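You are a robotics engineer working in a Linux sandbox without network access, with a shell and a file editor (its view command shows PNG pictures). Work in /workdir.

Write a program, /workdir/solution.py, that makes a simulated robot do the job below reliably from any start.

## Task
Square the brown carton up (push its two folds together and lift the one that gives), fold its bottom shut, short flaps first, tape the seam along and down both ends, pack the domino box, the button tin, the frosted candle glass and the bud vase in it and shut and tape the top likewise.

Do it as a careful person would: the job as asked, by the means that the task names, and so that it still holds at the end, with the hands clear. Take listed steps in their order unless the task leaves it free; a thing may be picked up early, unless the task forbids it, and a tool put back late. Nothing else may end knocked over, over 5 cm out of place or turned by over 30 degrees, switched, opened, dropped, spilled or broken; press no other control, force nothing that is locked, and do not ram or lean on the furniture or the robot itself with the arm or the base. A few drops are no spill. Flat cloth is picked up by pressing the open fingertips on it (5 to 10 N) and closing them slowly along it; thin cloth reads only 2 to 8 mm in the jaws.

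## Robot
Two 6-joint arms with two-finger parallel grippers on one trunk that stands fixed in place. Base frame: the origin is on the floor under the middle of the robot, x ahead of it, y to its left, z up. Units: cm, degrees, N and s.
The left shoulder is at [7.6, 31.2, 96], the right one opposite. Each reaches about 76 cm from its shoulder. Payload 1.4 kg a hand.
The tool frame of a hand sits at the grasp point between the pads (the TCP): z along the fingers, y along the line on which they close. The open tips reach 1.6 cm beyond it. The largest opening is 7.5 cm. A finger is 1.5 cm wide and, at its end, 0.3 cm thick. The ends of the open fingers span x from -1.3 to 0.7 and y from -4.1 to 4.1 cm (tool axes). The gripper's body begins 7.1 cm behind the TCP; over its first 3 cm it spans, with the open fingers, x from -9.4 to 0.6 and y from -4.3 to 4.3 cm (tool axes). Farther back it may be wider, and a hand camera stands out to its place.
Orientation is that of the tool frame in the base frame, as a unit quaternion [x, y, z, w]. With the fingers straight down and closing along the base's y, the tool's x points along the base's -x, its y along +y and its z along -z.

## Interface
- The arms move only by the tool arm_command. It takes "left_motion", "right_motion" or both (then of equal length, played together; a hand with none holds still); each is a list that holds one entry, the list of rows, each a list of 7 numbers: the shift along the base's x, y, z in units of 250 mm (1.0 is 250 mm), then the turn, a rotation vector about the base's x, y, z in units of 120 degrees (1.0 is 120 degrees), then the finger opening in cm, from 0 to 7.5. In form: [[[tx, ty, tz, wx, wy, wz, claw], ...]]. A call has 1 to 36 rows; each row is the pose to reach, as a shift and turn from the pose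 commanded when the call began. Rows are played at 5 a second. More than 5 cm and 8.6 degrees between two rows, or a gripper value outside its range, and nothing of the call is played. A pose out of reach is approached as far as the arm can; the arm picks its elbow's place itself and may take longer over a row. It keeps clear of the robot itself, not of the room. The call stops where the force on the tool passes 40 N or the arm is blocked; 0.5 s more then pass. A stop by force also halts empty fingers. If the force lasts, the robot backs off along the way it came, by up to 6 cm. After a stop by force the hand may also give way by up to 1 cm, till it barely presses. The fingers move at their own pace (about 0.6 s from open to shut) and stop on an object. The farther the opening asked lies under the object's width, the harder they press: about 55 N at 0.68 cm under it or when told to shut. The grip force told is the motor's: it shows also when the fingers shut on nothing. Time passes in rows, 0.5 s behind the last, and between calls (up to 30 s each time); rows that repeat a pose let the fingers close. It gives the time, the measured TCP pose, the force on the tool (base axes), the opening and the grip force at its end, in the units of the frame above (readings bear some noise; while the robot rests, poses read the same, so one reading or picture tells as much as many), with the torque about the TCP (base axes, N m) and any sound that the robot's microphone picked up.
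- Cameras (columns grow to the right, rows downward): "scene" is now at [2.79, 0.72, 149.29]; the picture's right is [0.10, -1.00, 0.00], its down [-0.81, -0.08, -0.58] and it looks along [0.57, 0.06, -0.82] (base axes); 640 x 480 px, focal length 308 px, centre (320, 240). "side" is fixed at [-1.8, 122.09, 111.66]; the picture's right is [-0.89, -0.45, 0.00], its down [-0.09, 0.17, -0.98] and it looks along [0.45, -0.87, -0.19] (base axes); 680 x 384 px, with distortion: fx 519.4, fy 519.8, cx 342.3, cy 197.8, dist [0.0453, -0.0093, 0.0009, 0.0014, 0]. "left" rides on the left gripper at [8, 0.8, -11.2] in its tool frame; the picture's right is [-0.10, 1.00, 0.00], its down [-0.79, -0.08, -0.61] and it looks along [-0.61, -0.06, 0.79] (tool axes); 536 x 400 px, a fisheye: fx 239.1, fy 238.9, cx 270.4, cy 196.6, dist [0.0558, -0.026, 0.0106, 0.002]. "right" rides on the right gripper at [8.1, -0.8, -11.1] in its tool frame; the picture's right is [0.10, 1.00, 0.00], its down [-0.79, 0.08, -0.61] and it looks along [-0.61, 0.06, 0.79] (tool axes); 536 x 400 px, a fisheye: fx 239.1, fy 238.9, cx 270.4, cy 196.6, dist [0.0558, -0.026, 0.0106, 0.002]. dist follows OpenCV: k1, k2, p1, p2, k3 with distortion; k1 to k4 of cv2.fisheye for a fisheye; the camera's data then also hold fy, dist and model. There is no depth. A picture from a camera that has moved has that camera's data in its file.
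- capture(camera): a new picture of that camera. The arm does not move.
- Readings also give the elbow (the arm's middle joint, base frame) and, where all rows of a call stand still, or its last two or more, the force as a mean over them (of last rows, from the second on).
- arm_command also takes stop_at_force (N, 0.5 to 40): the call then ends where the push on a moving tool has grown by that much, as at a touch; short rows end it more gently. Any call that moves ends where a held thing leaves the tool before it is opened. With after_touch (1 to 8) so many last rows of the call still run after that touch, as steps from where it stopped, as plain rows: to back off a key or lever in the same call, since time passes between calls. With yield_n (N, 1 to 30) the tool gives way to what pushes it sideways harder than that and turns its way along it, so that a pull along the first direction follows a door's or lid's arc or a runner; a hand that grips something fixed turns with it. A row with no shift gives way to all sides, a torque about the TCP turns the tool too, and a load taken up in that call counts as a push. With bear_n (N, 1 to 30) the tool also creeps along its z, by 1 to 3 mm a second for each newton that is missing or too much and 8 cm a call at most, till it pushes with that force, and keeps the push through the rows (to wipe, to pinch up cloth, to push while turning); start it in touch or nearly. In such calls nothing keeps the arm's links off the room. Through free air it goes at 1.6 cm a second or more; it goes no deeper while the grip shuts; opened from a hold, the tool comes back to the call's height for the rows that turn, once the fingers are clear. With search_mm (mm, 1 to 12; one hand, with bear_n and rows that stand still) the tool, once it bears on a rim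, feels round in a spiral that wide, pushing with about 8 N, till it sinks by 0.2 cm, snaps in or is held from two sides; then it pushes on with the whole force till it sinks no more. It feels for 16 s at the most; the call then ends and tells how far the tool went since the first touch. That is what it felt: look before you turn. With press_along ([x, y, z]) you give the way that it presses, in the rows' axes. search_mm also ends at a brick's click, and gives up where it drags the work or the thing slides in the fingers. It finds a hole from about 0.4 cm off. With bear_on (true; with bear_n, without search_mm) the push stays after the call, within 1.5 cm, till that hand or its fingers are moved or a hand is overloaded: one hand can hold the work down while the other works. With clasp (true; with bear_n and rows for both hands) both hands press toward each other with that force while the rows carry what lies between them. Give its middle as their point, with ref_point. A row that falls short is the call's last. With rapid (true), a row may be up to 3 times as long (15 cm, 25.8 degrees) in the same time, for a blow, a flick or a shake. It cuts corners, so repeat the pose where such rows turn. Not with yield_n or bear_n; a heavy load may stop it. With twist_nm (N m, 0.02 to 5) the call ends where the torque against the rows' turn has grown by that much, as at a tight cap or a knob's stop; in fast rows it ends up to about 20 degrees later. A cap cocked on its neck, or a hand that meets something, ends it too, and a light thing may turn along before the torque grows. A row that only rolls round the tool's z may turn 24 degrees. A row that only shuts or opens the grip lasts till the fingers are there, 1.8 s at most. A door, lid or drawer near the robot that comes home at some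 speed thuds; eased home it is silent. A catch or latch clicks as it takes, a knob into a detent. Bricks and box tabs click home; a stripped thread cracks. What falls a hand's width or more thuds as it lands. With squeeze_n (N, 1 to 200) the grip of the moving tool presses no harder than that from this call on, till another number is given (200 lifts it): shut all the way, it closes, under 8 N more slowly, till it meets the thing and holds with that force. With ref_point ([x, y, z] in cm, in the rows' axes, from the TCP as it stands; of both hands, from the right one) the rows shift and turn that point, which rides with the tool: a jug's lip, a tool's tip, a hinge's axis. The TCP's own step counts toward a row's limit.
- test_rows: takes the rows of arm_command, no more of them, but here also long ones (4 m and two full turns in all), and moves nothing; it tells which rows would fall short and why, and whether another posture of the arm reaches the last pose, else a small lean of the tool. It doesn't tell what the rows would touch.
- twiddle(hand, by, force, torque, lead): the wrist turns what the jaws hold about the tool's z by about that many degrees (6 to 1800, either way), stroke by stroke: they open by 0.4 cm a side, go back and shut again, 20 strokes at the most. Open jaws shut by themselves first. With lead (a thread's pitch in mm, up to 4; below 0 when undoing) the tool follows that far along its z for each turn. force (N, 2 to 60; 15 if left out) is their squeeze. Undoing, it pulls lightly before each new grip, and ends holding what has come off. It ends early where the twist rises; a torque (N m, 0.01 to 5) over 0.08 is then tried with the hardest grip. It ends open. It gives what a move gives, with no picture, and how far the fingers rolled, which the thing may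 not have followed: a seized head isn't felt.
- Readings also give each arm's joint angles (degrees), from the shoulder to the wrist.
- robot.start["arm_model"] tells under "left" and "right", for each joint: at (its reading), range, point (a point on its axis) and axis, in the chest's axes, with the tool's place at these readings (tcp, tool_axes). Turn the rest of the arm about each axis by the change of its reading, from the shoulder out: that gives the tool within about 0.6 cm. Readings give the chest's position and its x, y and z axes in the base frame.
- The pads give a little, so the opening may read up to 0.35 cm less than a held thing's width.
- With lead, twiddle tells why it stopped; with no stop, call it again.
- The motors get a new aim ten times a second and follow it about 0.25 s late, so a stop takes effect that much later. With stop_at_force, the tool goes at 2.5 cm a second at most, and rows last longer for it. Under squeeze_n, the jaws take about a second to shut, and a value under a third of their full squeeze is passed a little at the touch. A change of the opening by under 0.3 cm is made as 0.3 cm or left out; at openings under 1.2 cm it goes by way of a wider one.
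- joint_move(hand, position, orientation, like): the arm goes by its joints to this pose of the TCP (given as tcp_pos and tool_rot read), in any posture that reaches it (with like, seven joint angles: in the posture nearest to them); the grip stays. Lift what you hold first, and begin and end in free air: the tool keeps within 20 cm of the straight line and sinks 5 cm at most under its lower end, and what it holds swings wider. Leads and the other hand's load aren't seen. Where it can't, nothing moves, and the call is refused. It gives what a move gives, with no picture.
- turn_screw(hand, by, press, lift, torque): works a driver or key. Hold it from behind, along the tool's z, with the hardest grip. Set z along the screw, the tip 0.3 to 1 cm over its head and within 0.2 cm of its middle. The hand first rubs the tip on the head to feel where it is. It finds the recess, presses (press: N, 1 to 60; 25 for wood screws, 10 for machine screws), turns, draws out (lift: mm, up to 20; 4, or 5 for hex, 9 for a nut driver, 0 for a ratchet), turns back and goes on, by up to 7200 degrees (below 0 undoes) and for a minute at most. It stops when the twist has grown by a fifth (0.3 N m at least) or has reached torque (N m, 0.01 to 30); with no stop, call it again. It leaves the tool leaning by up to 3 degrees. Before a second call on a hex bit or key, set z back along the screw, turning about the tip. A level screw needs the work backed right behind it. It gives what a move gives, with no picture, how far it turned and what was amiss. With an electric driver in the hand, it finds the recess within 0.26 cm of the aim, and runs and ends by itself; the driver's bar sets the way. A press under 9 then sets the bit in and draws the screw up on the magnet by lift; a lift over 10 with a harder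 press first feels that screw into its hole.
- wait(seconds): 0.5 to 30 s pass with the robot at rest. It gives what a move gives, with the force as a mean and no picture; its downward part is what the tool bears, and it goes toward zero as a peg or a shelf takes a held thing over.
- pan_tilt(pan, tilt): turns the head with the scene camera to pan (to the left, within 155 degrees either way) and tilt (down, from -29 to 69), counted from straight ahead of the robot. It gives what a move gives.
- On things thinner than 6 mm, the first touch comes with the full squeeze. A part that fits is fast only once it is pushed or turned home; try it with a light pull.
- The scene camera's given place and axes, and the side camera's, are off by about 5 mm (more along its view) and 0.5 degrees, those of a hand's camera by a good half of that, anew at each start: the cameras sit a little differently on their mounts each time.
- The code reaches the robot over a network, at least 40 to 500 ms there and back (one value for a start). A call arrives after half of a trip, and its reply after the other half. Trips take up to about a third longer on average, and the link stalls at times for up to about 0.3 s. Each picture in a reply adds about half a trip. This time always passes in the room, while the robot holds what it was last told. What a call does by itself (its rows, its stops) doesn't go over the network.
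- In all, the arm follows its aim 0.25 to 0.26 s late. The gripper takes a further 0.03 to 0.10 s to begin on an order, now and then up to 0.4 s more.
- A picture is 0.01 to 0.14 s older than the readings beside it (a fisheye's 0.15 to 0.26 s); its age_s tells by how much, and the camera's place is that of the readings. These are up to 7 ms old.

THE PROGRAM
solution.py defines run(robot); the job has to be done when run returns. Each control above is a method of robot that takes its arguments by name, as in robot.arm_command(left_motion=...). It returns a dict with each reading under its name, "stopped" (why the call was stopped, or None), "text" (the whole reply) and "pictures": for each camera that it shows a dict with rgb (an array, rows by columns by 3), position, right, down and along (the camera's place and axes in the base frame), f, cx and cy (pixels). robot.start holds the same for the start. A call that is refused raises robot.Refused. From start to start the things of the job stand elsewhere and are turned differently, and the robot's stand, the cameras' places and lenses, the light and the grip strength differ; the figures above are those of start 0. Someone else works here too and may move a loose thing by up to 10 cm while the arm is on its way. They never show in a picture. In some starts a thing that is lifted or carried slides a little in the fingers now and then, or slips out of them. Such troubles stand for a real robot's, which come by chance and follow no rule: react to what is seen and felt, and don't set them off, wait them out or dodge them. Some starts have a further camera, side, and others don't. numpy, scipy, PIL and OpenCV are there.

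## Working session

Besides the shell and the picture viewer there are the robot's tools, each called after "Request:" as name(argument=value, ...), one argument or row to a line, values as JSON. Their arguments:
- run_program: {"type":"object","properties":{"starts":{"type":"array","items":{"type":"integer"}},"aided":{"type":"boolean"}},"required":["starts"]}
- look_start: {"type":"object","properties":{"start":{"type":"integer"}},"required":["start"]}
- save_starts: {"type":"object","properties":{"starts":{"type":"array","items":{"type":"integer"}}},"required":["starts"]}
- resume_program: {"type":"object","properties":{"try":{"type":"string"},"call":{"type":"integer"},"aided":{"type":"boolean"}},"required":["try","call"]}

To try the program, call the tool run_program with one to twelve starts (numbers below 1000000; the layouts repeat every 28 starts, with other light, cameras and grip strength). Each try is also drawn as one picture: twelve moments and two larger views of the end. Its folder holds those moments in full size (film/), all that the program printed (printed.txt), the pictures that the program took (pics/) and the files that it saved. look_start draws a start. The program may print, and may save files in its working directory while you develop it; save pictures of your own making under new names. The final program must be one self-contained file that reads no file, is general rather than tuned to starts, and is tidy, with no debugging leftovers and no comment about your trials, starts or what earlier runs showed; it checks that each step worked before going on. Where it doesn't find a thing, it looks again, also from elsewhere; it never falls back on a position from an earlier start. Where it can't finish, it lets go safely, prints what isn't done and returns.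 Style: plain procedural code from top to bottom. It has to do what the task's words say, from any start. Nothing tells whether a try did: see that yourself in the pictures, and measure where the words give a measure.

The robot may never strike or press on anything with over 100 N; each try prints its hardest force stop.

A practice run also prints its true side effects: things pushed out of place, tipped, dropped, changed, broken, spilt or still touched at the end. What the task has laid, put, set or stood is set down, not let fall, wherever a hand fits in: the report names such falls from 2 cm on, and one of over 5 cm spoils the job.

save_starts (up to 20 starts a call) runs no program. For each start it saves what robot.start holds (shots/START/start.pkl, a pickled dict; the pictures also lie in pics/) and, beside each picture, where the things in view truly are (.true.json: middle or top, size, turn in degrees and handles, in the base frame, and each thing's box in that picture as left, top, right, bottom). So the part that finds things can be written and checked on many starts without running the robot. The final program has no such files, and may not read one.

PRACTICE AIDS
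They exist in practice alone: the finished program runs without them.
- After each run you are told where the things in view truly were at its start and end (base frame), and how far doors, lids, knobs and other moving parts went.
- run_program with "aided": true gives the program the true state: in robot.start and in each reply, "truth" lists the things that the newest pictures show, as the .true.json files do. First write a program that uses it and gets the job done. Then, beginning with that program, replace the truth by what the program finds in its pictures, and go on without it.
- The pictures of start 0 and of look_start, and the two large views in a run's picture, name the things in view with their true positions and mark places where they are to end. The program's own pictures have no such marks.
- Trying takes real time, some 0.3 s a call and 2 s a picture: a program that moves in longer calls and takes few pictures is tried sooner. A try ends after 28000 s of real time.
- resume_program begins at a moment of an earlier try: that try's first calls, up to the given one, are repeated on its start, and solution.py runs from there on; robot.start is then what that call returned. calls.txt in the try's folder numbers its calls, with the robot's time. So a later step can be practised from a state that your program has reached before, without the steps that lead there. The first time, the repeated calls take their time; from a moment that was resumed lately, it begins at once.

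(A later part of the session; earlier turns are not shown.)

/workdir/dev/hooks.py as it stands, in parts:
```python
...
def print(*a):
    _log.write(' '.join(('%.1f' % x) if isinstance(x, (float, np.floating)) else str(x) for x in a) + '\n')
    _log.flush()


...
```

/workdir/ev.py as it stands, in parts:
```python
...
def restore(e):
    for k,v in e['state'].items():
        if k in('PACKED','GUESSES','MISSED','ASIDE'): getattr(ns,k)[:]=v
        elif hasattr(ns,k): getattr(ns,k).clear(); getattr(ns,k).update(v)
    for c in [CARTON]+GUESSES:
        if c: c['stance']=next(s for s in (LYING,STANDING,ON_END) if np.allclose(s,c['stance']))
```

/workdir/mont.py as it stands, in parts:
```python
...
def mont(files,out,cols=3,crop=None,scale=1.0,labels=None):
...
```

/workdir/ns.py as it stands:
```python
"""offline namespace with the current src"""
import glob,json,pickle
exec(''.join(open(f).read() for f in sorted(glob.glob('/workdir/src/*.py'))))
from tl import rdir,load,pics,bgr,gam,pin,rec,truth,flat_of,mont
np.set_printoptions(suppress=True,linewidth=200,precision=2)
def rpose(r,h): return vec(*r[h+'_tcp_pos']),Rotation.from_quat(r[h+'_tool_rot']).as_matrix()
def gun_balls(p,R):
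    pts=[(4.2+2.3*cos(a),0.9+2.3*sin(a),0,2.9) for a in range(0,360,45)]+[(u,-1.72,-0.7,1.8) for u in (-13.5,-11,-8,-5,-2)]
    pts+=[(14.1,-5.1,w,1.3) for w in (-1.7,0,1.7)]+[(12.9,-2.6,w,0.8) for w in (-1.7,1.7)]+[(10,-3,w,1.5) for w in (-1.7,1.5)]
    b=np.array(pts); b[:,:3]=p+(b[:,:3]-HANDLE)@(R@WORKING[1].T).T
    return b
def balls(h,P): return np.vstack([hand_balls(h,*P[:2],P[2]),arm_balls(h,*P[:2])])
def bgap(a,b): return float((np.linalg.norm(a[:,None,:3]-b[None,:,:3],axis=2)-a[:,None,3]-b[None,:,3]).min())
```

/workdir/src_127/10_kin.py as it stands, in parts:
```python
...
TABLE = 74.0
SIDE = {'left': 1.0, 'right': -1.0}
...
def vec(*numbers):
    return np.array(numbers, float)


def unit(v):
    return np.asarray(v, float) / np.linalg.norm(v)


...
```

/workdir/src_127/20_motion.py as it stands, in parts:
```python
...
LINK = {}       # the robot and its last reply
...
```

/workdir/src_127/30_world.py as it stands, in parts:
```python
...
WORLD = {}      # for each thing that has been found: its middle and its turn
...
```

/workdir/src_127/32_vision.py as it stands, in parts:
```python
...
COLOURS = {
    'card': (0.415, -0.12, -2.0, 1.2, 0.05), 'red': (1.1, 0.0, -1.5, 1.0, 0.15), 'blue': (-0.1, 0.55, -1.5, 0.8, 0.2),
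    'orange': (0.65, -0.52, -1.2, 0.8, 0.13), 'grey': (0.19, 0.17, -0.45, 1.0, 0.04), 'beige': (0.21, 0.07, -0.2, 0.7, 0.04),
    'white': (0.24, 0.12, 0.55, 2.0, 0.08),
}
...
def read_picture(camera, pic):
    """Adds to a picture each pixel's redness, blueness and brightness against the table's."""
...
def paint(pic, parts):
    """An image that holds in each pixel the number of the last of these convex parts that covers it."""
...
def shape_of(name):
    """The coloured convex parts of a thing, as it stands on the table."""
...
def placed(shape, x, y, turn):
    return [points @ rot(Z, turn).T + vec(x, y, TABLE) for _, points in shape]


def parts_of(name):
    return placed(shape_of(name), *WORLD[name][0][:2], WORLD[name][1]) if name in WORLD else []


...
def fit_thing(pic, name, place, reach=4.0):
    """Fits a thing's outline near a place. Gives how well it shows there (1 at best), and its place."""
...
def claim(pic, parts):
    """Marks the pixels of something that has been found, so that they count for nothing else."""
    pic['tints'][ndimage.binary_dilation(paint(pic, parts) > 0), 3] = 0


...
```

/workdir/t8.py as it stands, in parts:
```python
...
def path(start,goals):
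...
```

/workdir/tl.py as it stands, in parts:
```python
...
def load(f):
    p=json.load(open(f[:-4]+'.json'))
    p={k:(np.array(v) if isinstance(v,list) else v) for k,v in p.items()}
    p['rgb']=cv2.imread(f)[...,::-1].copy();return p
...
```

```bash
cd /workdir && cat t20.py; python t20.py 12; python t20.py 11
```

```text
"""slip events: what, where, how long after the grip"""
import sys,re,glob,numpy as np
f=lambda s:[float(x) for x in re.findall(r'-?\d+\.?\d*',s)]
tot=0
for d in sorted(sum((glob.glob('runs/'+a+'*') for a in sys.argv[1:]),[])):
    L=open(d+'/log.txt').read().split('\n'); takes=0; last=None; t0=0; p0=None; ev=[]
    for i,l in enumerate(L):
        m=re.match(r'#\d+ t=(\d+)',l)
        if m: t=int(m.group(1)); ml=l
        if l.startswith('width '): takes+=1; last=l[6:-5] or 'x'; t0=t; p0=np.array(f(re.search(r'\[.*?\]',ml).group(0)))
        if last and l.startswith('#') and 'stopped' in l and any('left the tool' in x for x in L[i:i+3]):
            h=re.search(r'\((left|right) hand',' '.join(L[i:i+3])).group(1)[0].upper()
            p=np.array(f(re.search(h+r' (\[.*?\])',l).group(1))); where=L[i+1][3:60] if L[i+1].startswith('IN') else 'withdraw'
            if any(k in where for k in('open_carton','turn_over')): ev.append('(%s)'%where.split()[-2][:9]); continue
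            ev.append('take %d %s +%ds z%.0f far %.0f %s'%(takes,last.split()[-1],t-t0,p[2]-p0[2],np.linalg.norm((p-p0)[:2]),(where.split() or ['?'])[-1].split(':')[0]))
    tot+=takes
    if ev: print(d[5:],takes,'takes:','; '.join(dict.fromkeys(ev)))
print(tot)
120_start3 10 takes: (tip_over:); take 9 tin +21s z24 far 8 withdraw
121_start11 15 takes: (tip_over:)
121_start28 15 takes: take 4 tin +4s z18 far 4 rise; take 10 tin +2s z4 far 0 rise; take 10 tin +3s z4 far 0 withdraw
121_start3 14 takes: take 6 gun +109s z10 far 1 set_down
121_start35 13 takes: (tip_over:)
121_start54 19 takes: (tip_over:); take 15 tin +3s z14 far 2 rise
121_start6 12 takes: take 7 box +3s z14 far 2 rise
125_start20 22 takes: take 19 gun +29s z9 far 54 withdraw
125_start21 15 takes: take 6 tin +7s z9 far 0 set_down; take 15 gun +41s z33 far 17 withdraw
125_start25 8 takes: (tip_over:)
125_start43 26 takes: (bend_wall)
125_start49 9 takes: (tip_over:); (steer:114); take 8 gun +2s z5 far 1 lower
127_start29 17 takes: take 1 gun +3s z5 far 1 lower; take 8 gun +4s z21 far 2 seal
127_start49 10 takes: take 9 vase +2s z3 far 0 rise
127_start54 14 takes: take 7 box +4s z16 far 4 rise
569
112_start10 14 takes: take 2 glass +2s z3 far 0 rise; take 2 glass +4s z3 far 0 withdraw
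112_start2 14 takes: take 2 box +3s z7 far 1 rise
112_start9 5 takes: take 3 box +7s z10 far 5 set_down
113_start13 11 takes: (tip_over:)
118_start22 15 takes: take 9 tin +7s z24 far 28 put_in; take 15 gun +14s z26 far 7 tape
221
```

```bash
cd /workdir && cat > t30.py <<'E'
"""things that were tilted at a scene picture"""
import sys,glob,pickle,os,re
for d in sorted(sum((glob.glob('runs/'+a+'*') for a in sys.argv[1:]),[])):
    if not os.path.exists(d+'/rec.pkl'): continue
    log=open(d+'/log.txt').read()
    if 'left the tool' not in log: continue
    caps=set(int(m) for m in re.findall(r'#(\d+) capture scene',log))
    slips=[int(m) for m in re.findall(r'#(\d+) [^\n]*stopped[^\n]*left the tool',log)]
    f=open(d+'/rec.pkl','rb'); out=[]; prev={}
    while True:
        try: e=pickle.load(f)
        except EOFError: break
        if slips and e['n']>slips[0] and e['n'] in caps:
            while slips and slips[0]<e['n']: s=slips.pop(0)
            T=e['truth']
            out.append('%d: '%s+'; '.join('%s %s y%s t%s'%(k.split()[-1],T[k]['centre'],T[k].get('yaw'),T[k].get('tilt')) for k in T if any(x in k for x in ('vase','glass','tin','domino','gun')) and k in prev and (abs(T[k]['centre'][0]-prev[k]['centre'][0])+abs(T[k]['centre'][1]-prev[k]['centre'][1])>0.3 or T[k].get('tilt',0)>10) ))
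        if e['n'] in caps: prev=dict(e['truth'])
    print(d[5:],*out,sep='\n   ')
E
python t30.py 112 118 120 121 125 127
```

```text
112_start10
   30: glass [63.0, -33.8, 77.2] y-136.0 t0
112_start2
   32: box [76.7, 38.5, 75.7] y-177.0 t0
112_start9
   61: box [56.0, 38.8, 75.7] y-155.0 t0
118_start22
   418: tin [49.3, 25.5, 75.7] y158.0 t0
   609: box [43.9, 6.8, 76.4] y-13.0 t0; tin [43.0, -0.1, 76.4] y171.0 t0; glass [35.1, 1.5, 77.9] y59.0 t0; vase [36.5, 10.2, 78.3] y-65.0 t0
120_start3
   337: 
   400: tin [45.9, 17.7, 76.6] y-170.0 t88
121_start11
   317: 
121_start28
   77: tin [67.6, 39.1, 75.7] y-67.0 t0
   383: tin [58.8, 40.3, 75.7] y-15.0 t0
121_start3
   295: gun [39.4, -43.2, 76.9] y50.0 t0
121_start35
   314: 
121_start54
   484: 
   530: tin [53.4, 39.7, 75.7] y-177.0 t0
121_start6
   335: box [53.1, 46.9, 75.7] y167.0 t0
125_start20
   783: gun [48.8, -51.9, 76.9] y30.0 t0
125_start21
   133: 
   635: gun [54.6, -10.4, 112.2] y-3.0 t93
125_start25
   310: 
125_start43
   221: 
125_start49
   351: 
   395: 
   414: 
   445: gun [37.8, -44.3, 76.9] y32.0 t0
127_start29
   66: gun [39.7, -42.1, 76.9] y5.0 t0
   329: gun [37.5, -49.3, 76.9] y57.0 t0
127_start49
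   451: vase [37.8, -32.3, 76.4] y-87.0 t90
127_start54
   454: box [60.2, 20.2, 75.7] y114.0 t0
```

```bash
cd /workdir && for r in runs/127_*; do grep -v '^#' $r/log.txt | grep -B4 -A3 -E 'is not where|was missed' | grep -E '^hand sees|Trouble|^width|^pack hold|^plan' | cut -c1-130 | sed "s/^/${r##*start} /"; done; python - <<'E'
import pickle,re,glob
for d in sorted(glob.glob('/workdir/runs/127_*')):
    L=open(d+'/log.txt').read().split('\n'); n=0; ev=[]
    for l in L:
        m=re.match(r'#(\d+) ',l)
        if m: n=int(m.group(1))
        m=re.match(r'Trouble: the (.*) (is not where|was missed)',l)
        if m: ev.append((n,m.group(1)))
    f=open(d+'/rec.pkl','rb'); R={}
    while True:
        try: e=pickle.load(f); R[e['n']]=e
        except EOFError: break
    for n,name in ev:
        print(d[-2:],n,name,'believed',R[n]['state']['WORLD'][name][0][:2].round(1),[R[k]['truth'][name]['centre'][:2] for k in (n-4,n,n+5) if k in R])
E
```

```text
20 hand sees button tin 8.3 [-5.4  0.   0. ] -6.0 [-4.9  0.2 -1.6]
20 width button tin 0.0
20 Trouble: the button tin was missed
20 pack hold [(2.4, 'right', (90, 45, 0.0, 0, 0))]
20 hand sees frosted candle glass 0.9 [0.1 0.6 0. ] 0.0 [0.1 0.2 0.3]
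20 Trouble: the frosted candle glass is not where it was
21 plan frosted candle glass ('right', (75, 35, 0, 0, 0), (array([ 64., -26.]), np.float64(-71.05481377096244)))
21 hand sees frosted candle glass -0.4 [0. 0. 0.] 0.0 [0. 0. 0.]
21 Trouble: the frosted candle glass is not where it was
29 plan frosted candle glass ('right', (90, 35, 0, 0, 0), (array([ 64., -50.]), np.float64(-109.02560603756868)))
29 hand sees frosted candle glass 0.4 [ 0.1 -0.1  0. ] 0.0 [ 0.1 -0.  -0.1]
29 Trouble: the frosted candle glass is not where it was
34 hand sees bud vase 9.2 [1.2 0.3 0. ] 0.0 [ 0.5 -0.2  0.5]
34 width bud vase 46.0
34 Trouble: the bud vase was missed
43 pack hold [(2.4, 'right', (60, 45, 0.0, 0, 0))]
43 hand sees frosted candle glass 2.2 [2.4 9.1 0. ] 0.0 [-0.7  1.4  2.9]
43 Trouble: the frosted candle glass is not where it was
47 pack hold [(2.35, 'right', (70, 48, 0.4, 0, 0))]
47 hand sees bud vase 7.7 [4.5 3.  0. ] 0.0 [ 2.7 -0.3  1.9]
47 Trouble: the bud vase is not where it was
49 plan bud vase ('right', (90, 35, 0, 0, 0), (array([ 67., -32.]), np.float64(-91.87787744728536)))
49 hand sees bud vase 6.4 [ 1.2 -2.8  0. ] 0.0 [ 1.3 -1.6 -1.4]
49 hand sees bud vase 6.7 [ 0.5 -8.   0. ] 0.0 [-0.  -5.7 -3.6]
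49 Trouble: the bud vase is not where it was
49 plan frosted candle glass ('right', (75, 35, 0, 0, 0), (array([ 67., -29.]), np.float64(-74.06080905426442)))
49 hand sees frosted candle glass -0.1 [ 0.8 -0.5  0. ] 0.0 [ 0.8 -0.4 -0.1]
49 Trouble: the frosted candle glass is not where it was
49 pack hold [(np.float64(1.5915915356480497), 'left', (0, 20, 2.0, 0, 0))]
49 hand sees button tin 7.3 [4.6 0.3 0. ] 0.8 [2.4 0.3 2.3]
49 Trouble: the button tin is not where it was
54 plan frosted candle glass ('right', (-45, 35, 0, 0, 0), (array([ 67., -23.]), np.float64(51.54629078329403)))
54 hand sees frosted candle glass 4.0 [-0.5 -1.8  0. ] 0.0 [-0.9 -1.4  0.5]
54 hand sees frosted candle glass 0.0 [ 20.4 -15.2   0. ] 0.0 [ 1.3 -1.2  6.5]
54 Trouble: the frosted candle glass is not where it was
54 plan frosted candle glass ('right', (75, 35, 0, 0, 0), (array([ 67., -23.]), np.float64(-68.45370921670596)))
54 hand sees frosted candle glass 0.8 [1.2 1.2 0. ] 0.0 [1.  0.3 0.7]
54 Trouble: the frosted candle glass is not where it was
20 396 button tin believed [58.3 39.8] [[51.7, 38.7], [51.7, 38.7], [51.7, 38.7]]
20 456 frosted candle glass believed [ 42.9 -26.2] [[42.2, -26.5], [42.2, -26.5], [42.2, -26.5]]
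21 131 frosted candle glass believed [ 59.1 -22.8] [[59.2, -23.2], [59.2, -23.2], [59.2, -23.2]]
29 124 frosted candle glass believed [ 56.5 -15.2] [[56.8, -15.4], [56.8, -15.4], [56.8, -15.4]]
34 427 bud vase believed [ 70.2 -11.9] [[70.5, -11.4], [70.4, -11.0], [70.5, -11.0]]
43 445 frosted candle glass believed [ 64.2 -19.9] [[63.5, -19.9], [63.5, -19.9], [63.5, -19.9]]
47 391 bud vase believed [ 66.1 -12.3] [[66.4, -12.7], [66.4, -12.7], [66.4, -12.7]]
49 115 bud vase believed [ 28.7 -24.8] [[29.1, -25.7], [29.0, -33.1], [29.0, -33.1]]
49 121 frosted candle glass believed [ 58.6 -22.4] [[59.2, -23.2], [59.2, -23.2], [59.2, -23.2]]
49 422 button tin believed [61.6 31.2] [[61.3, 30.3], [61.3, 30.3], [61.3, 30.3]]
54 79 frosted candle glass believed [ 42.6 -25.8] [[43.1, -25.7], [39.0, -32.6], [39.0, -32.6]]
54 86 frosted candle glass believed [ 38.5 -32.7] [[39.0, -32.6], [39.0, -32.6], [39.0, -32.6]]
```

```bash
cd /workdir && grep -B7 -A8 -E 'Trouble: (a pose|stopped)' runs/127_start47/log.txt | cut -c1-260
```

```text
ROLL [12.6  1.5 41.  -7.   0. ] -> [-0.1 11.9  1.6] trim [-0.6  0.3 -2.2] ['rip [-0.8 -0.2  0.3]']
#284 t=482 | R [ 23.1   0.3 100.9] e[-2.3  1.6  0.1] r[2. 5. 7.] F[ 5. -3.  1.] g2.19  
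ROLL [12.6  0.2 41.  -7.   0. ] -> [-0.1 11.9  0. ] trim [-0.6  0.3 -2.1] [' [-0.8 -0.2  0.3]']
#285 t=483 | R [ 24.3   0.  101.9] e[-2.1  1.2 -0.4] r[2. 4. 5.] F[5. 0. 0.] g2.19  
ROLL [12.6  0.3 46.  -6.   0. ] -> [-0.1 11.7  0.1] trim [-0.6  0.3 -2.1] [' [-0.8 -0.2  0.3]']
#286 t=485 | R [ 25.   -0.4 101.2] e[-2.4  0.7 -1.9] r[-1.  7.  5.] F[8. 6. 0.] g2.19 stopped in row 2 (right hand): the arm was blocked; the commanded pose is now the measured ['heard: snap']
IN seal:1806 tape:1422 go:1336
Trouble: stopped in row 2 (right hand): the arm was blocked; the commanded pose is now the measured one
#287 t=489 | L [ 42.5   3.2 103.2] e[-0.6  0.3 -0.8] r[ 2.  1. -1.] F[ 0. -0.  2.] g7.50 | R [ 25.   -2.2 118.1] e[0.7 0.6 2.9] r[ 5. -6.  0.] F[-4. -8. -3.] g2.18  
#288 t=497 | R [ 49.9 -47.6 106.8] e[ 5.8  8.7 21.9] r[-13. -10.  34.] F[ 37.  -5. -50.] g2.18  ['right hand out of reach, approached as far as the arm can: row 35 (row 35: joint 4 at its end (1 is at the shoulder); short by 2.2 cm and 7.0 degrees)']
#289 joint_move 
Trouble: a pose was out of reach
#290 t=501 | L [ 42.2   5.  103.4] e[-0.3  0.3 -0.6] r[ 1.  0. -0.] F[-0. -0.  1.] g7.50 | R [ 39.1 -43.4 116.4] e[0.1 0.4 0.4] r[ 1. -1.  0.] F[-0. -1. -1.] g2.18  
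#291 t=505 | R [ 44.2 -56.1  85.3] e[0.1 0.3 0.4] r[ 1. -1. -0.] F[-0. -1. -1.] g2.18  
#292 t=506 | R [ 44.4 -56.4  80.6] e[ 0.3 -0.1  0.7] r[ 0. -1. -0.] F[ 0. -0. -2.] g2.18  
#293 t=508 | R [ 44.6 -56.6  76.3] e[ 0.5 -0.2  0.7] r[-0. -2. -0.] F[-0. -0. -2.] g2.18  
#294 t=509 | R [ 44.2 -56.8  76.2] e[ 0.1 -0.4  0.2] r[-1. -1. -1.] F[-0.  1. -0.] g2.18  
#295 t=510 | R [ 43.7 -56.4  76.1] e[-0.4 -0.   0.1] r[ 0.  1. -1.] F[ 1.  0. -1.] g7.50  
#296 t=511 | R [ 44.1 -56.7  79.2] e[ 0.  -0.3  0.1] r[-0.  0. -1.] F[ 0.  0. -0.] g7.50  
#297 t=514 | R [ 44.3 -56.7 101.1] e[ 0.3 -0.3  0.1] r[-1. -1. -1.] F[-0.  1.  0.] g7.50  
--
     wall 88.0 bot 90 90 90 90 top -1 40 107 112 [43.  -5.5 79.2] 0.0
#469 t=830 | L [38.1 -7.4 98.4] e[-0.1 -0.1 -0.2] r[ 0. -0. -0.] F[-0.  1.  1.] g0.00  
     wall 88.0 bot 90 90 90 90 top -2 41 84 88 [43.  -5.5 79.2] 0.0
#470 t=832 | R [ 46.3 -14.   87.2] e[1.5 0.1 2.5] r[ 1. -6.  0.] F[-0.  1. -4.] g0.26  
     wall 88.0 bot 90 90 90 90 top -4 54 86 89 [43.  -5.6 79.2] 1.1
#471 t=833 | R [ 45.8 -14.1  86.8] e[ 1.3 -0.1  2.8] r[ 2. -5. -0.] F[ 2.  3. -4.] g0.27 stopped in row 3 (right hand): the arm was blocked; the commanded pose is now the measured 
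IN shut_short_flaps:1775 catch_short:1200 roll:1190
Trouble: stopped in row 3 (right hand): the arm was blocked; the commanded pose is now the measured one
#472 t=837 | L [ 38.4  -5.6 103.8] e[-0.1  0.1 -0.2] r[ 0.  0. -0.] F[0. 0. 0.] g2.19 | R [ 44.8 -16.2 104.2] e[0.  0.1 0.2] r[-0. -1.  0.] F[-1. -1. -0.] g2.48  
#473 t=844 | L [ 30.   42.  106.1] e[-0.  -0.   0.1] r[-0.  1.  1.] F[ 0.  0. -1.] g7.46 | R [ 29.8 -42.  105.5] e[-0.2  0.  -0.5] r[ 0.  1. -0.] F[-0.  0.  3.] g7.46  
MARK 21 shut_short_flaps  473 t=844
#474 capture scene
    see 3533/0.90 3630/0.89 3532/0.88 (3) [41.8 -5.6 79.1] turn -3.4 shear -2.0 flaps [28.0, -3.0, 92.0, 97.0] ERR [-0.3  0.2 -0.3] -1.5 max 1.2
     wall 88.0 bot - - 90 - top -6 29 81 -
MARK 22 shut_long_flaps  474 t=844
#475 capture scene
--
ROLL [12.6  1.5 41.  -7.   0. ] -> [-0.4 11.8  1.3] trim [-0.3  0.2 -1.2] ['rip [-0.3 -0.1 -0.2]']
#570 t=1013 | R [23.8  2.  92.9] e[-2.6  1.3 -1.5] r[0. 6. 7.] F[ 5. -3.  2.] g2.18  ['heard: snap, rip']
ROLL [12.6  0.2 41.  -7.   0. ] -> [-1.  11.9 -0.8] trim [ 0.1  0.2 -0.6] ['snap, rip [-0.3 -0.1 -0.2]']
#571 t=1014 | R [25.2  2.3 95.6] e[-2.3  1.1 -0.8] r[2. 5. 6.] F[ 6.  1. -0.] g2.18  ['heard: rip']
ROLL [12.6  0.3 46.  -6.   0. ] -> [ 0.3 11.6  1. ] trim [-0.   0.2 -0.6] ['rip [-0.3 -0.1 -0.2]']
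#572 t=1016 | R [26.   1.6 94.7] e[-2.4  0.4 -2.6] r[-2.  7.  5.] F[6. 1. 2.] g2.18 stopped in row 2 (right hand): the arm was blocked; the commanded pose is now the measured ['heard: snap']
IN seal:1806 tape:1422 go:1336
Trouble: stopped in row 2 (right hand): the arm was blocked; the commanded pose is now the measured one
#573 t=1020 | L [ 41.3   6.  103.4] e[-0.5  0.2 -0.6] r[ 2.  1. -0.] F[ 0. -0.  2.] g7.50 | R [ 25.9   0.1 112. ] e[0.7 0.8 3.3] r[ 6. -5.  1.] F[ -6. -12.  -3.] g2.18  
#574 t=1028 | R [ 50.2 -48.8 105.8] e[ 5.9  7.5 20.9] r[-14.  -8.  30.] F[ 35.  -5. -49.] g2.18  ['right hand out of reach, approached as far as the arm can: row 35 (row 35: joint 4 at its end (1 is at the shoulder); short by 0.8 cm and 3.0 degrees)']
#575 joint_move 
Trouble: a pose was out of reach
#576 t=1033 | L [ 40.7   7.8 103.6] e[-0.6  0.4 -0.4] r[ 2.  1. -0.] F[ 0. -1.  1.] g7.50 | R [ 38.4 -43.9 116.6] e[0.  0.5 0.6] r[ 0. -1.  0.] F[ 1. -1. -2.] g2.18  
#577 t=1037 | R [ 44.5 -56.1  85.2] e[0.2 0.2 0.3] r[ 1. -1. -0.] F[-0. -1. -1.] g2.18  
#578 t=1038 | R [ 44.7 -56.3  80.5] e[0.3 0.  0.6] r[ 0. -1. -0.] F[-0. -0. -2.] g2.18  
#579 t=1040 | R [ 44.8 -56.7  76.2] e[ 0.5 -0.3  0.6] r[-0. -2. -0.] F[-0. -0. -2.] g2.18  
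#580 t=1040 | R [ 44.7 -56.8  76.1] e[ 0.4 -0.5  0.2] r[-0. -1. -1.] F[-1.  0. -0.] g2.18  
#581 t=1042 | R [ 44.  -56.   76.1] e[-0.3  0.3  0.3] r[ 2.  0. -1.] F[ 1. -1. -2.] g7.43  
#582 t=1043 | R [ 44.3 -56.7  78.8] e[-0.  -0.3 -0.1] r[ 0.  0. -1.] F[-0.  0.  0.] g7.45  
#583 t=1045 | R [ 44.4 -56.6 101.3] e[ 0.1 -0.2  0.3] r[-1. -1. -1.] F[-0.  1. -1.] g7.45  
```

```bash
cd /workdir && grep -B5 -A12 -E 'Trouble: the bud vase is not' runs/127_start47/log.txt | cut -c1-200; grep -B5 -A12 -E 'Trouble: the button tin is not' runs/127_start49/log.txt | cut -c1-200; grep -B8 -A4 -E 'Trouble: the bud vase was' runs/127_start34/log.txt | cut -c1-200
```

```text
pack hold [(2.35, 'right', (70, 48, 0.4, 0, 0))]
#390 t=685 | R [ 66.8 -11.9  85.6] e[ 0.5 -0.   1.4] r[ 0. -2. -0.] F[ 1.  1. -2.] g7.50  
#391 capture right
hand sees bud vase 7.7 [4.5 3.  0. ] 0.0 [ 2.7 -0.3  1.9]
IN 
Trouble: the bud vase is not where it was
#392 t=690 | L [ 29.1  42.  104. ] e[ 0.2  0.2 -0. ] r[ 0. -0.  0.] F[-0. -0.  1.] g7.46 | R [ 56.7 -15.9 104.6] e[-0.7  0.1  0.6] r[-0.  1.  0.] F[ 2.  1. -2.] g7.50  
#393 t=692 | L [ 29.8  42.  105.9] e[-0.2 -0.  -0.1] r[0. 0. 0.] F[ 0. -0.  0.] g7.46 | R [ 30.  -41.8 106.4] e[-0.   0.2  0.4] r[0. 0. 1.] F[ 1. -0. -3.] g7.50  
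MARK 19 pack bud vase 393 t=692
#394 capture scene
    see 5093/0.90 (1) [43.1 -5.2 79.1] turn -0.4 shear -2.0 flaps [4.0, -1.0, 2.0, 1.0] ERR [ 0.4 -0.  -0.1] 1.7 max 0.8
     wall 88.0 bot - - 90 - top -0 - -2 1
#395 capture scene
    look vase [-0.3, 0.4]; glass [-0.3, 0.8]; tall [0.0, 0.1] -2; short [-0.1, -0.1] 0; gun [0.1, 0.9] 0
pack hold [(2.35, 'right', (70, 48, 0.4, 0, 0))]
#396 t=698 | R [ 66.4 -11.8  85.5] e[0.2 0.1 1.3] r[ 0. -1. -0.] F[ 1.  1. -2.] g7.50  
#397 capture right
hand sees bud vase 7.8 [4.4 3.  0. ] 0.0 [ 2.6 -0.3  1.9]
pack hold [(np.float64(1.5915915356480497), 'left', (0, 20, 2.0, 0, 0))]
#421 t=718 | L [64.2 31.  82.1] e[ 0.6 -0.2  1.7] r[ 0. -2.  0.] F[ 1.  0. -4.] g7.48  
#422 capture left
hand sees button tin 7.3 [4.6 0.3 0. ] 0.8 [2.4 0.3 2.3]
IN 
Trouble: the button tin is not where it was
#423 t=723 | L [ 52.4  30.9 104.1] e[0.1 0.1 0.1] r[ 0. -0.  0.] F[-0. -0. -0.] g7.48 | R [ 29.2 -42.2 104.1] e[ 0.1 -0.2  0.1] r[-0. -0. -0.] F[-0.  0. -0.] g7.48  
#424 t=725 | L [ 30.   42.2 106.3] e[-0.   0.2  0.3] r[ 0. -0.  1.] F[ 0. -0. -2.] g7.48 | R [ 29.6 -42.  105.9] e[-0.4  0.  -0.1] r[ 0.  1. -1.] F[ 1. -0. -0.] g7.48  
MARK 18 pack button tin 424 t=725
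#425 capture scene
    see 6476/0.99 (1) [43.9 -4.4 79.1] turn 0.8 shear -2.0 flaps [4.0, 0.0, 2.0, 0.0] ERR [ 0.   0.4 -0.1] 0.6 max 0.6
     wall 89.0 bot - - - - top -0 - -2 1
#426 capture scene
    look tin [0.3, 0.9] 1; vase [-0.5, 0.9]; glass [-0.8, 0.8]; tall [0.3, 0.9] -2; short [0.4, 1.1] 0; gun [-0.7, 1.2] 1
pack hold [(np.float64(1.5915915356480497), 'left', (0, 20, 2.0, 0, 0))]
#427 t=730 | L [63.6 30.9 81.6] e[-0.  -0.3  1.2] r[ 0. -1. -0.] F[ 1.  0. -3.] g7.48  
#428 capture left
hand sees button tin 8.0 [3.3 0.5 0. ] -0.8 [1.8 0.5 1.6]
#424 t=822 | R [ 71.1 -11.4  84.6] e[0.2 0.3 0.1] r[ 1. -1.  0.] F[-1. -1.  0.] g7.47  
#425 capture right
hand sees bud vase 9.2 [1.2 0.3 0. ] 0.0 [ 0.5 -0.2  0.5]
#426 t=824 | R [ 70.4 -11.7  79.4] e[-0.5  0.1 -1.6] r[-0.  2.  0.] F[-2. -1.  3.] g7.47  
#427 t=826 | R [ 70.6 -11.8  78.8] e[-0.3  0.1 -2.2] r[0. 1. 0.] F[-5. -2.  5.] g4.60  
width bud vase 46.0
    bud vase c=[70.4, -11.0, 77.6] y=-120.0 t=1
IN 
Trouble: the bud vase was missed
#428 t=832 | L [ 28.8  42.4 104. ] e[ 0.2  0.2 -0. ] r[ 0. -0.  0.] F[-0. -0.  0.] g7.50 | R [ 62.4 -14.4 103.6] e[ 0.1  0.2 -0.4] r[0. 0. 0.] F[-0. -1.  1.] g6.81  
#429 t=834 | L [ 29.8  41.9 106. ] e[-0.2 -0.1 -0. ] r[-0.  1.  1.] F[ 1. -0. -0.] g7.50 | R [ 30.  -41.9 106.1] e[0.  0.1 0.1] r[-0.  0. -0.] F[ 0.  0. -1.] g7.50  
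MARK 19 pack bud vase 429 t=834
#430 capture scene
```

```bash
cd /workdir && cat > t31.py <<'E'
from ev import *
import sys
ims=[];L=[]
for a in sys.argv[1:]:
    run,n=a.split(':'); n=int(n)
    for cam in SIDE:
      for k,f,e in caps(run,cam):
        if k==n:
            ims.append(gam(bgr(load(f)['rgb']),0.8)); L.append(a)
mont(ims,'v/a.png',3,labels=L)
E
./py t31.py 127_start20:456 127_start21:131 127_start29:124 127_start43:445 127_start47:391 127_start49:422
```

```text
(no output)
```

View /workdir/v/a.png

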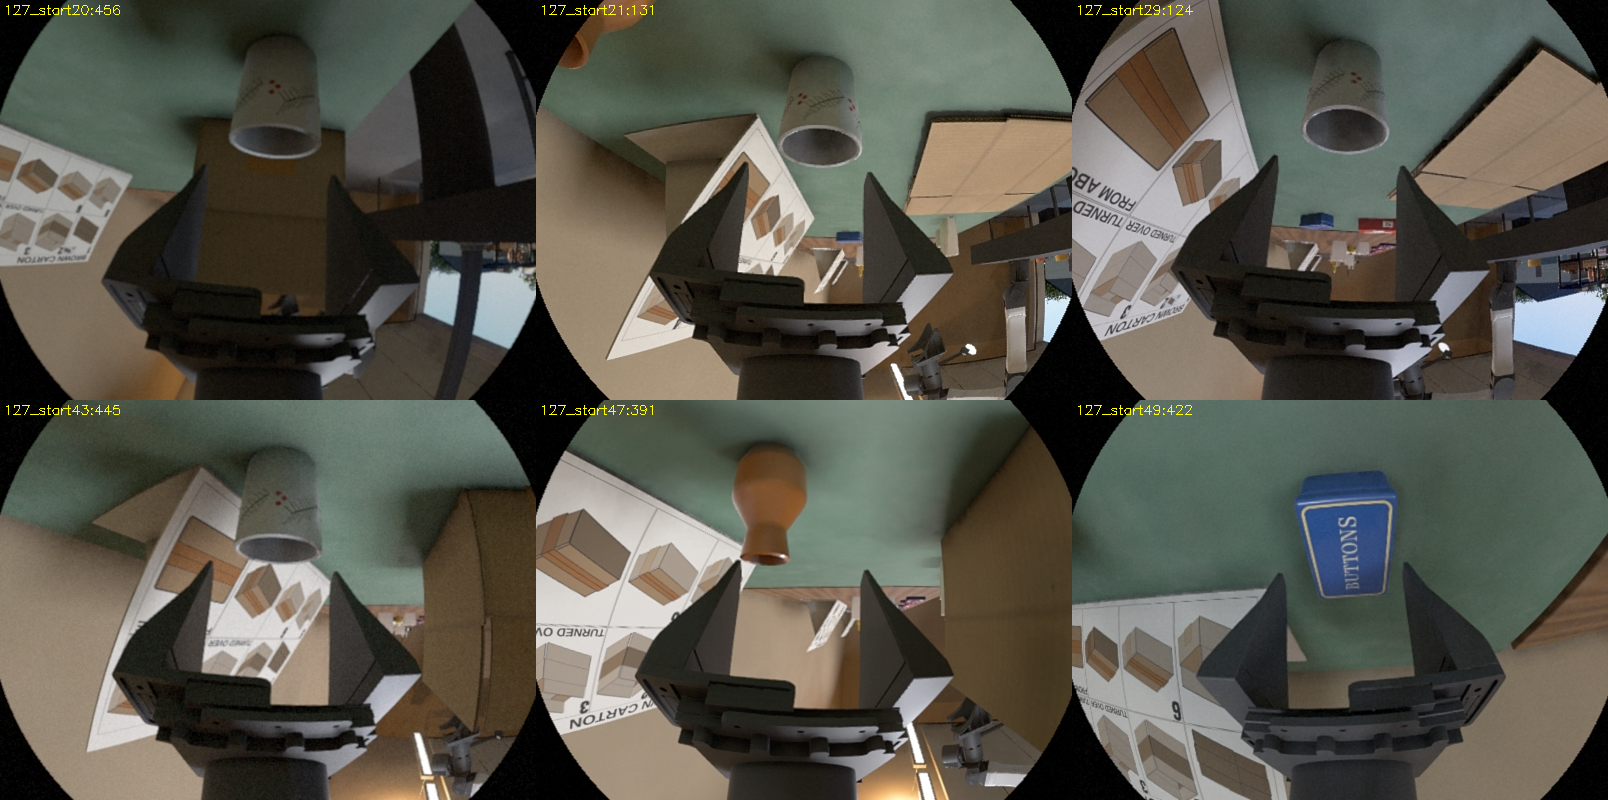

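```bash
cd /workdir && cat > t32.py <<'E'
from ev import *
import sys
name='frosted candle glass'
for d in sorted(glob.glob('runs/127_*')):
    run=d[5:]; L=open(d+'/log.txt').read().split('\n')
    want=[int(L[i-1].split()[0][1:]) for i,l in enumerate(L) if l.startswith('hand sees '+name)]
    for k,f,e in caps(run,'right'):
        if k in want:
            restore(e); ns.LINK['reply']=e['r']; out=[]
            t=vec(*e['truth'][name]['centre'][:2])
            for col in ((0.19,0.17,-0.45,1.0,0.04),(0.14,0.12,-0.7,1.0,0.05),(0.12,0.10,-0.9,1.0,0.07),(0.10,0.09,-0.9,1.0,0.1)):
                COLOURS['grey']=col
                pic=read_picture('right',load(f)); claim(pic,parts_of('leaflet'))
                s,(m,_)=fit_thing(pic,name,WORLD[name],reach=5)
                off=vec(*(m-t),0); sight=unit(vec(*m,TABLE+3.2)-pic['position']); a=off-sight*(off@sight)
                out.append('%5.2f %4.1f %4.1f'%(s,np.linalg.norm(off),np.linalg.norm(a)))
            ins=ndimage.binary_erosion(paint(pic,placed(shape_of(name),*t,0))>0,iterations=6)
            print(run[-2:],k,' | '.join(out),np.percentile(pic['tints'][ins][:,:3],(25,50,75),axis=0).T.round(2).tolist())
E
./py t32.py
```

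```text
20 456  0.09  1.2  0.9 |  0.12  0.8  0.7 |  0.18  0.7  0.7 |  0.25  0.7  0.7 [[0.23, 0.27, 0.29], [-0.13, -0.1, -0.0], [-0.79, -0.58, -0.39]]
20 462  0.09  0.9  0.8 |  0.12  0.8  0.7 |  0.18  0.8  0.7 |  0.26  0.7  0.7 [[0.23, 0.27, 0.29], [-0.13, -0.09, 0.0], [-0.78, -0.56, -0.39]]
20 464  0.09  0.7  0.7 |  0.14  0.7  0.7 |  0.20  0.7  0.7 |  0.25  0.7  0.7 [[0.23, 0.27, 0.29], [-0.13, -0.1, 0.01], [-0.77, -0.55, -0.38]]
21 131 -0.04  0.4  0.3 |  0.09  0.4  0.3 |  0.17  0.4  0.3 |  0.24  0.4  0.3 [[0.15, 0.19, 0.22], [-0.13, -0.08, 0.03], [-0.73, -0.53, -0.39]]
21 137 -0.10  1.2  0.8 |  0.04  0.6  0.4 |  0.13  0.4  0.3 |  0.20  0.4  0.3 [[0.16, 0.19, 0.22], [-0.14, -0.1, 0.01], [-0.74, -0.56, -0.42]]
21 139 -0.07  0.4  0.3 |  0.06  0.6  0.5 |  0.16  0.6  0.5 |  0.21  0.4  0.4 [[0.16, 0.19, 0.22], [-0.13, -0.09, 0.03], [-0.73, -0.55, -0.41]]
29 124  0.04  0.2  0.2 |  0.14  0.2  0.2 |  0.24  0.2  0.2 |  0.33  0.2  0.2 [[0.19, 0.22, 0.24], [-0.1, -0.05, 0.03], [-0.78, -0.56, -0.39]]
29 130  0.03  0.1  0.1 |  0.14  0.3  0.2 |  0.24  0.3  0.2 |  0.35  0.2  0.2 [[0.18, 0.21, 0.24], [-0.1, -0.04, 0.03], [-0.75, -0.54, -0.39]]
29 132 -0.01  0.4  0.3 |  0.11  0.3  0.3 |  0.22  0.3  0.3 |  0.31  0.3  0.3 [[0.19, 0.21, 0.24], [-0.11, -0.05, 0.02], [-0.78, -0.56, -0.38]]
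29 560  0.55  0.1  0.1 |  0.67  0.3  0.2 |  0.78  0.3  0.2 |  0.84  0.3  0.2 [[0.16, 0.18, 0.22], [0.08, 0.14, 0.16], [-0.4, -0.12, 0.15]]
29 562  0.54  0.3  0.3 |  0.65  0.6  0.3 |  0.73  0.7  0.4 |  0.77  0.7  0.4 [[0.16, 0.18, 0.22], [0.08, 0.13, 0.16], [-0.39, -0.11, 0.13]]
33 130  0.41  1.5  0.7 |  0.49  0.8  0.6 |  0.67  1.5  0.8 |  0.77  1.3  0.8 [[0.18, 0.2, 0.24], [-0.03, 0.04, 0.1], [-0.39, -0.18, -0.07]]
33 132  0.48  2.0  1.1 |  0.61  1.8  1.1 |  0.71  1.8  1.1 |  0.74  1.1  0.8 [[0.17, 0.2, 0.24], [-0.04, 0.04, 0.1], [-0.44, -0.22, -0.07]]
33 446  0.32  0.6  0.6 |  0.49  0.7  0.7 |  0.56  0.7  0.7 |  0.58  0.8  0.6 [[0.18, 0.21, 0.23], [-0.04, 0.07, 0.14], [-0.35, -0.14, 0.03]]
33 448  0.45  2.5  1.3 |  0.59  1.8  1.1 |  0.63  1.5  1.0 |  0.74  1.8  1.1 [[0.15, 0.19, 0.22], [-0.06, 0.04, 0.11], [-0.37, -0.16, -0.05]]
34 77  0.36  1.0  0.6 |  0.54  0.6  0.4 |  0.67  0.4  0.4 |  0.78  0.4  0.4 [[0.17, 0.19, 0.23], [0.04, 0.07, 0.1], [-0.4, -0.17, -0.0]]
34 79  0.39  0.3  0.3 |  0.55  0.3  0.3 |  0.67  0.6  0.4 |  0.83  0.6  0.5 [[0.18, 0.2, 0.23], [0.06, 0.09, 0.12], [-0.43, -0.17, -0.0]]
34 451  0.47  1.8  1.0 |  0.64  0.9  0.8 |  0.73  0.9  0.8 |  0.77  0.9  0.9 [[0.12, 0.16, 0.18], [0.07, 0.11, 0.13], [-0.28, -0.09, 0.14]]
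34 453  0.50  1.0  0.9 |  0.65  0.9  0.9 |  0.70  1.1  1.0 |  0.76  1.1  1.0 [[0.14, 0.16, 0.22], [0.1, 0.12, 0.14], [-0.24, -0.0, 0.21]]
38 77  0.64  1.6  1.0 |  0.76  1.5  1.0 |  0.85  1.5  1.0 |  0.89  1.4  0.9 [[0.09, 0.19, 0.21], [0.08, 0.12, 0.15], [-0.2, -0.01, 0.24]]
38 79  0.65  1.0  0.8 |  0.78  1.0  0.8 |  0.82  0.8  0.7 |  0.88  0.8  0.7 [[0.14, 0.19, 0.21], [0.1, 0.14, 0.16], [-0.21, 0.03, 0.27]]
39 444  0.27  1.0  0.6 |  0.45  0.7  0.5 |  0.56  0.5  0.4 |  0.64  0.4  0.3 [[0.16, 0.2, 0.23], [-0.01, 0.07, 0.13], [-0.32, -0.13, 0.11]]
39 446  0.35  3.0  1.4 |  0.45  1.6  0.8 |  0.56  1.7  0.8 |  0.62  1.2  0.6 [[0.13, 0.17, 0.21], [-0.04, 0.04, 0.11], [-0.39, -0.19, 0.0]]
43 113  0.23  1.0  0.6 |  0.36  0.8  0.5 |  0.54  0.8  0.5 |  0.64  0.8  0.5 [[0.18, 0.2, 0.22], [-0.04, 0.05, 0.09], [-0.49, -0.24, 0.05]]
43 115  0.28  1.0  0.6 |  0.39  0.7  0.4 |  0.56  0.7  0.4 |  0.64  0.7  0.4 [[0.17, 0.19, 0.22], [-0.04, 0.06, 0.1], [-0.49, -0.25, 0.05]]
43 445  0.22  9.6  3.2 |  0.35  2.6  1.2 |  0.44  1.8  0.9 |  0.50  1.4  0.7 [[0.1, 0.15, 0.19], [-0.05, 0.04, 0.08], [-0.35, -0.17, -0.04]]
43 451  0.32  3.9  1.7 |  0.53  2.0  1.0 |  0.59  2.0  1.0 |  0.60  1.1  0.6 [[0.11, 0.15, 0.2], [0.01, 0.09, 0.13], [-0.31, -0.09, 0.11]]
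43 453  0.46  2.8  1.4 |  0.60  1.3  0.7 |  0.66  1.2  0.7 |  0.70  1.0  0.6 [[0.12, 0.16, 0.21], [0.04, 0.11, 0.15], [-0.29, -0.07, 0.15]]
47 415  0.60  1.0  0.5 |  0.74  0.7  0.4 |  0.85  0.7  0.4 |  0.89  0.6  0.3 [[0.15, 0.17, 0.18], [0.08, 0.11, 0.12], [-0.38, -0.12, 0.06]]
47 417  0.61  0.7  0.4 |  0.74  0.4  0.3 |  0.86  0.4  0.3 |  0.88  0.4  0.2 [[0.15, 0.17, 0.19], [0.1, 0.12, 0.13], [-0.3, -0.04, 0.16]]
49 121 -0.01  0.4  0.2 |  0.12  0.2  0.1 |  0.26  0.3  0.2 |  0.34  0.2  0.1 [[0.16, 0.19, 0.22], [-0.12, 0.01, 0.07], [-0.75, -0.56, -0.37]]
49 127 -0.00  1.0  0.6 |  0.15  0.7  0.5 |  0.25  0.6  0.4 |  0.33  0.6  0.4 [[0.15, 0.19, 0.22], [-0.12, 0.01, 0.08], [-0.71, -0.54, -0.35]]
49 129  0.00  1.2  0.7 |  0.15  0.2  0.2 |  0.27  0.4  0.3 |  0.34  0.4  0.4 [[0.16, 0.19, 0.22], [-0.13, -0.02, 0.06], [-0.73, -0.56, -0.4]]
54 77  0.40  3.6  3.6 |  0.55  3.8  3.7 |  0.79  3.8  3.7 |  0.88  3.8  3.7 [[-0.0, 0.06, 0.3], [-0.02, -0.0, 0.05], [-0.31, -0.1, -0.03]]
54 79  0.00 25.4  9.8 |  0.00 25.4  9.8 | -0.02 27.0 12.1 | -0.03 26.6 12.1 [[0.21, 0.24, 0.27], [0.08, 0.11, 0.14], [0.02, 0.18, 0.38]]
54 86  0.08  1.3  0.8 |  0.12  1.4  0.9 |  0.24  0.2  0.2 |  0.35  0.4  0.3 [[0.24, 0.28, 0.3], [-0.09, 0.01, 0.06], [-0.74, -0.55, -0.37]]
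54 92  0.08  1.1  0.8 |  0.14  0.6  0.5 |  0.29  0.4  0.4 |  0.39  0.3  0.3 [[0.23, 0.27, 0.29], [-0.08, 0.02, 0.07], [-0.74, -0.55, -0.37]]
54 94  0.07  0.9  0.6 |  0.12  0.6  0.5 |  0.24  0.6  0.6 |  0.34  0.7  0.7 [[0.25, 0.28, 0.3], [-0.12, -0.05, 0.05], [-0.77, -0.59, -0.37]]
54 521  0.54  0.3  0.3 |  0.78  0.4  0.4 |  0.88  0.4  0.4 |  0.94  0.4  0.4 [[0.13, 0.15, 0.2], [0.09, 0.13, 0.17], [-0.3, -0.12, 0.14]]
54 523  0.52  0.9  0.6 |  0.71  1.2  0.7 |  0.79  1.3  0.8 |  0.86  1.3  0.8 [[0.13, 0.16, 0.21], [0.09, 0.13, 0.17], [-0.32, -0.11, 0.14]]
```

```bash
cd /workdir && sed -i 's/for col in .*:$/for col in ((0.10,0.09,-0.9,1.0,0.1),(0.17,0.03,-1.0,1.0,0.12),(0.16,0.05,-1.0,0.6,0.15),(0.15,0.05,-0.9,0.5,0.12)):/; s/,np.percentile.*$/)/' t32.py && ./py t32.py
```

```text
20 456  0.25  0.7  0.7 |  0.82  0.7  0.7 |  0.82  0.7  0.7 |  0.71  0.7  0.7
20 462  0.26  0.7  0.7 |  0.81  0.8  0.8 |  0.81  0.8  0.8 |  0.71  0.8  0.8
20 464  0.25  0.7  0.7 |  0.84  0.7  0.7 |  0.84  0.7  0.7 |  0.72  0.7  0.7
21 131  0.24  0.4  0.3 |  0.42  0.4  0.3 |  0.49  0.4  0.3 |  0.41  0.4  0.3
21 137  0.20  0.4  0.3 |  0.43  0.6  0.4 |  0.48  0.4  0.3 |  0.41  0.4  0.3
21 139  0.21  0.4  0.4 |  0.42  0.4  0.3 |  0.49  0.6  0.5 |  0.41  0.6  0.5
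29 124  0.33  0.2  0.2 |  0.67  0.2  0.2 |  0.67  0.2  0.2 |  0.59  0.2  0.2
29 130  0.35  0.2  0.2 |  0.69  0.1  0.1 |  0.68  0.1  0.1 |  0.60  0.1  0.1
29 132  0.31  0.3  0.3 |  0.65  0.3  0.3 |  0.65  0.3  0.3 |  0.56  0.3  0.3
29 560  0.84  0.3  0.2 |  0.86  0.4  0.3 |  0.89  0.4  0.3 |  0.86  0.4  0.3
29 562  0.77  0.7  0.4 |  0.80  0.6  0.3 |  0.83  0.6  0.3 |  0.79  0.7  0.4
33 130  0.77  1.3  0.8 |  0.79  0.5  0.4 |  0.78  0.4  0.4 |  0.79  0.4  0.4
33 132  0.74  1.1  0.8 |  0.81  0.9  0.7 |  0.82  0.8  0.6 |  0.85  0.9  0.7
33 446  0.58  0.8  0.6 |  0.81  0.6  0.5 |  0.77  0.9  0.6 |  0.79  0.7  0.6
33 448  0.74  1.8  1.1 |  0.82  0.9  0.6 |  0.79  0.7  0.5 |  0.78  0.7  0.5
34 77  0.78  0.4  0.4 |  0.94  0.6  0.6 |  0.95  0.5  0.5 |  0.95  0.5  0.5
34 79  0.83  0.6  0.5 |  0.93  0.6  0.5 |  0.94  0.6  0.5 |  0.94  0.6  0.5
34 451  0.77  0.9  0.9 |  0.73  0.9  0.9 |  0.78  0.9  0.9 |  0.77  0.9  0.9
34 453  0.76  1.1  1.0 |  0.72  1.1  1.1 |  0.75  1.1  1.1 |  0.74  1.1  1.1
38 77  0.89  1.4  0.9 |  0.83  1.4  1.1 |  0.85  1.3  1.0 |  0.83  1.3  1.0
38 79  0.88  0.8  0.7 |  0.83  0.9  0.9 |  0.88  0.9  0.8 |  0.83  0.8  0.8
39 444  0.64  0.4  0.3 |  0.81  0.2  0.2 |  0.83  0.2  0.2 |  0.83  0.2  0.2
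39 446  0.62  1.2  0.6 |  0.78  0.9  0.4 |  0.76  0.6  0.3 |  0.79  1.0  0.5
43 113  0.64  0.8  0.5 |  0.86  0.6  0.4 |  0.86  0.6  0.4 |  0.81  0.6  0.4
43 115  0.64  0.7  0.4 |  0.87  0.7  0.5 |  0.85  0.7  0.5 |  0.82  0.7  0.5
43 445  0.50  1.4  0.7 |  0.66  1.0  0.7 |  0.62  0.7  0.6 |  0.62  0.8  0.6
43 451  0.60  1.1  0.6 |  0.54  1.5  0.7 |  0.61  1.7  0.8 |  0.64  1.3  0.7
43 453  0.70  1.0  0.6 |  0.63  1.1  0.6 |  0.71  1.1  0.6 |  0.73  1.1  0.6
47 415  0.89  0.6  0.3 |  0.91  0.6  0.3 |  0.93  0.6  0.3 |  0.90  0.6  0.3
47 417  0.88  0.4  0.2 |  0.87  0.4  0.2 |  0.90  0.4  0.2 |  0.89  0.4  0.2
49 121  0.34  0.2  0.1 |  0.54  0.2  0.1 |  0.55  0.2  0.1 |  0.44  0.2  0.1
49 127  0.33  0.6  0.4 |  0.52  0.6  0.4 |  0.53  0.6  0.4 |  0.44  0.7  0.5
49 129  0.34  0.4  0.4 |  0.50  0.2  0.1 |  0.51  0.2  0.2 |  0.42  0.2  0.2
54 77  0.88  3.8  3.7 |  0.88  3.8  3.7 |  0.86  3.8  3.7 |  0.79  3.8  3.7
54 79 -0.03 26.6 12.1 |  0.03 26.1 12.0 |  0.03 26.1 12.0 | -0.02 26.1 12.0
54 86  0.35  0.4  0.3 |  0.52  0.4  0.3 |  0.52  0.4  0.3 |  0.43  0.4  0.3
54 92  0.39  0.3  0.3 |  0.53  0.5  0.4 |  0.54  0.4  0.4 |  0.45  0.4  0.3
54 94  0.34  0.7  0.7 |  0.52  0.6  0.6 |  0.52  0.6  0.6 |  0.41  0.7  0.7
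54 521  0.94  0.4  0.4 |  0.73  0.3  0.3 |  0.81  0.4  0.3 |  0.80  0.4  0.3
54 523  0.86  1.3  0.8 |  0.75  1.0  0.6 |  0.81  1.3  0.7 |  0.80  1.2  0.7
```

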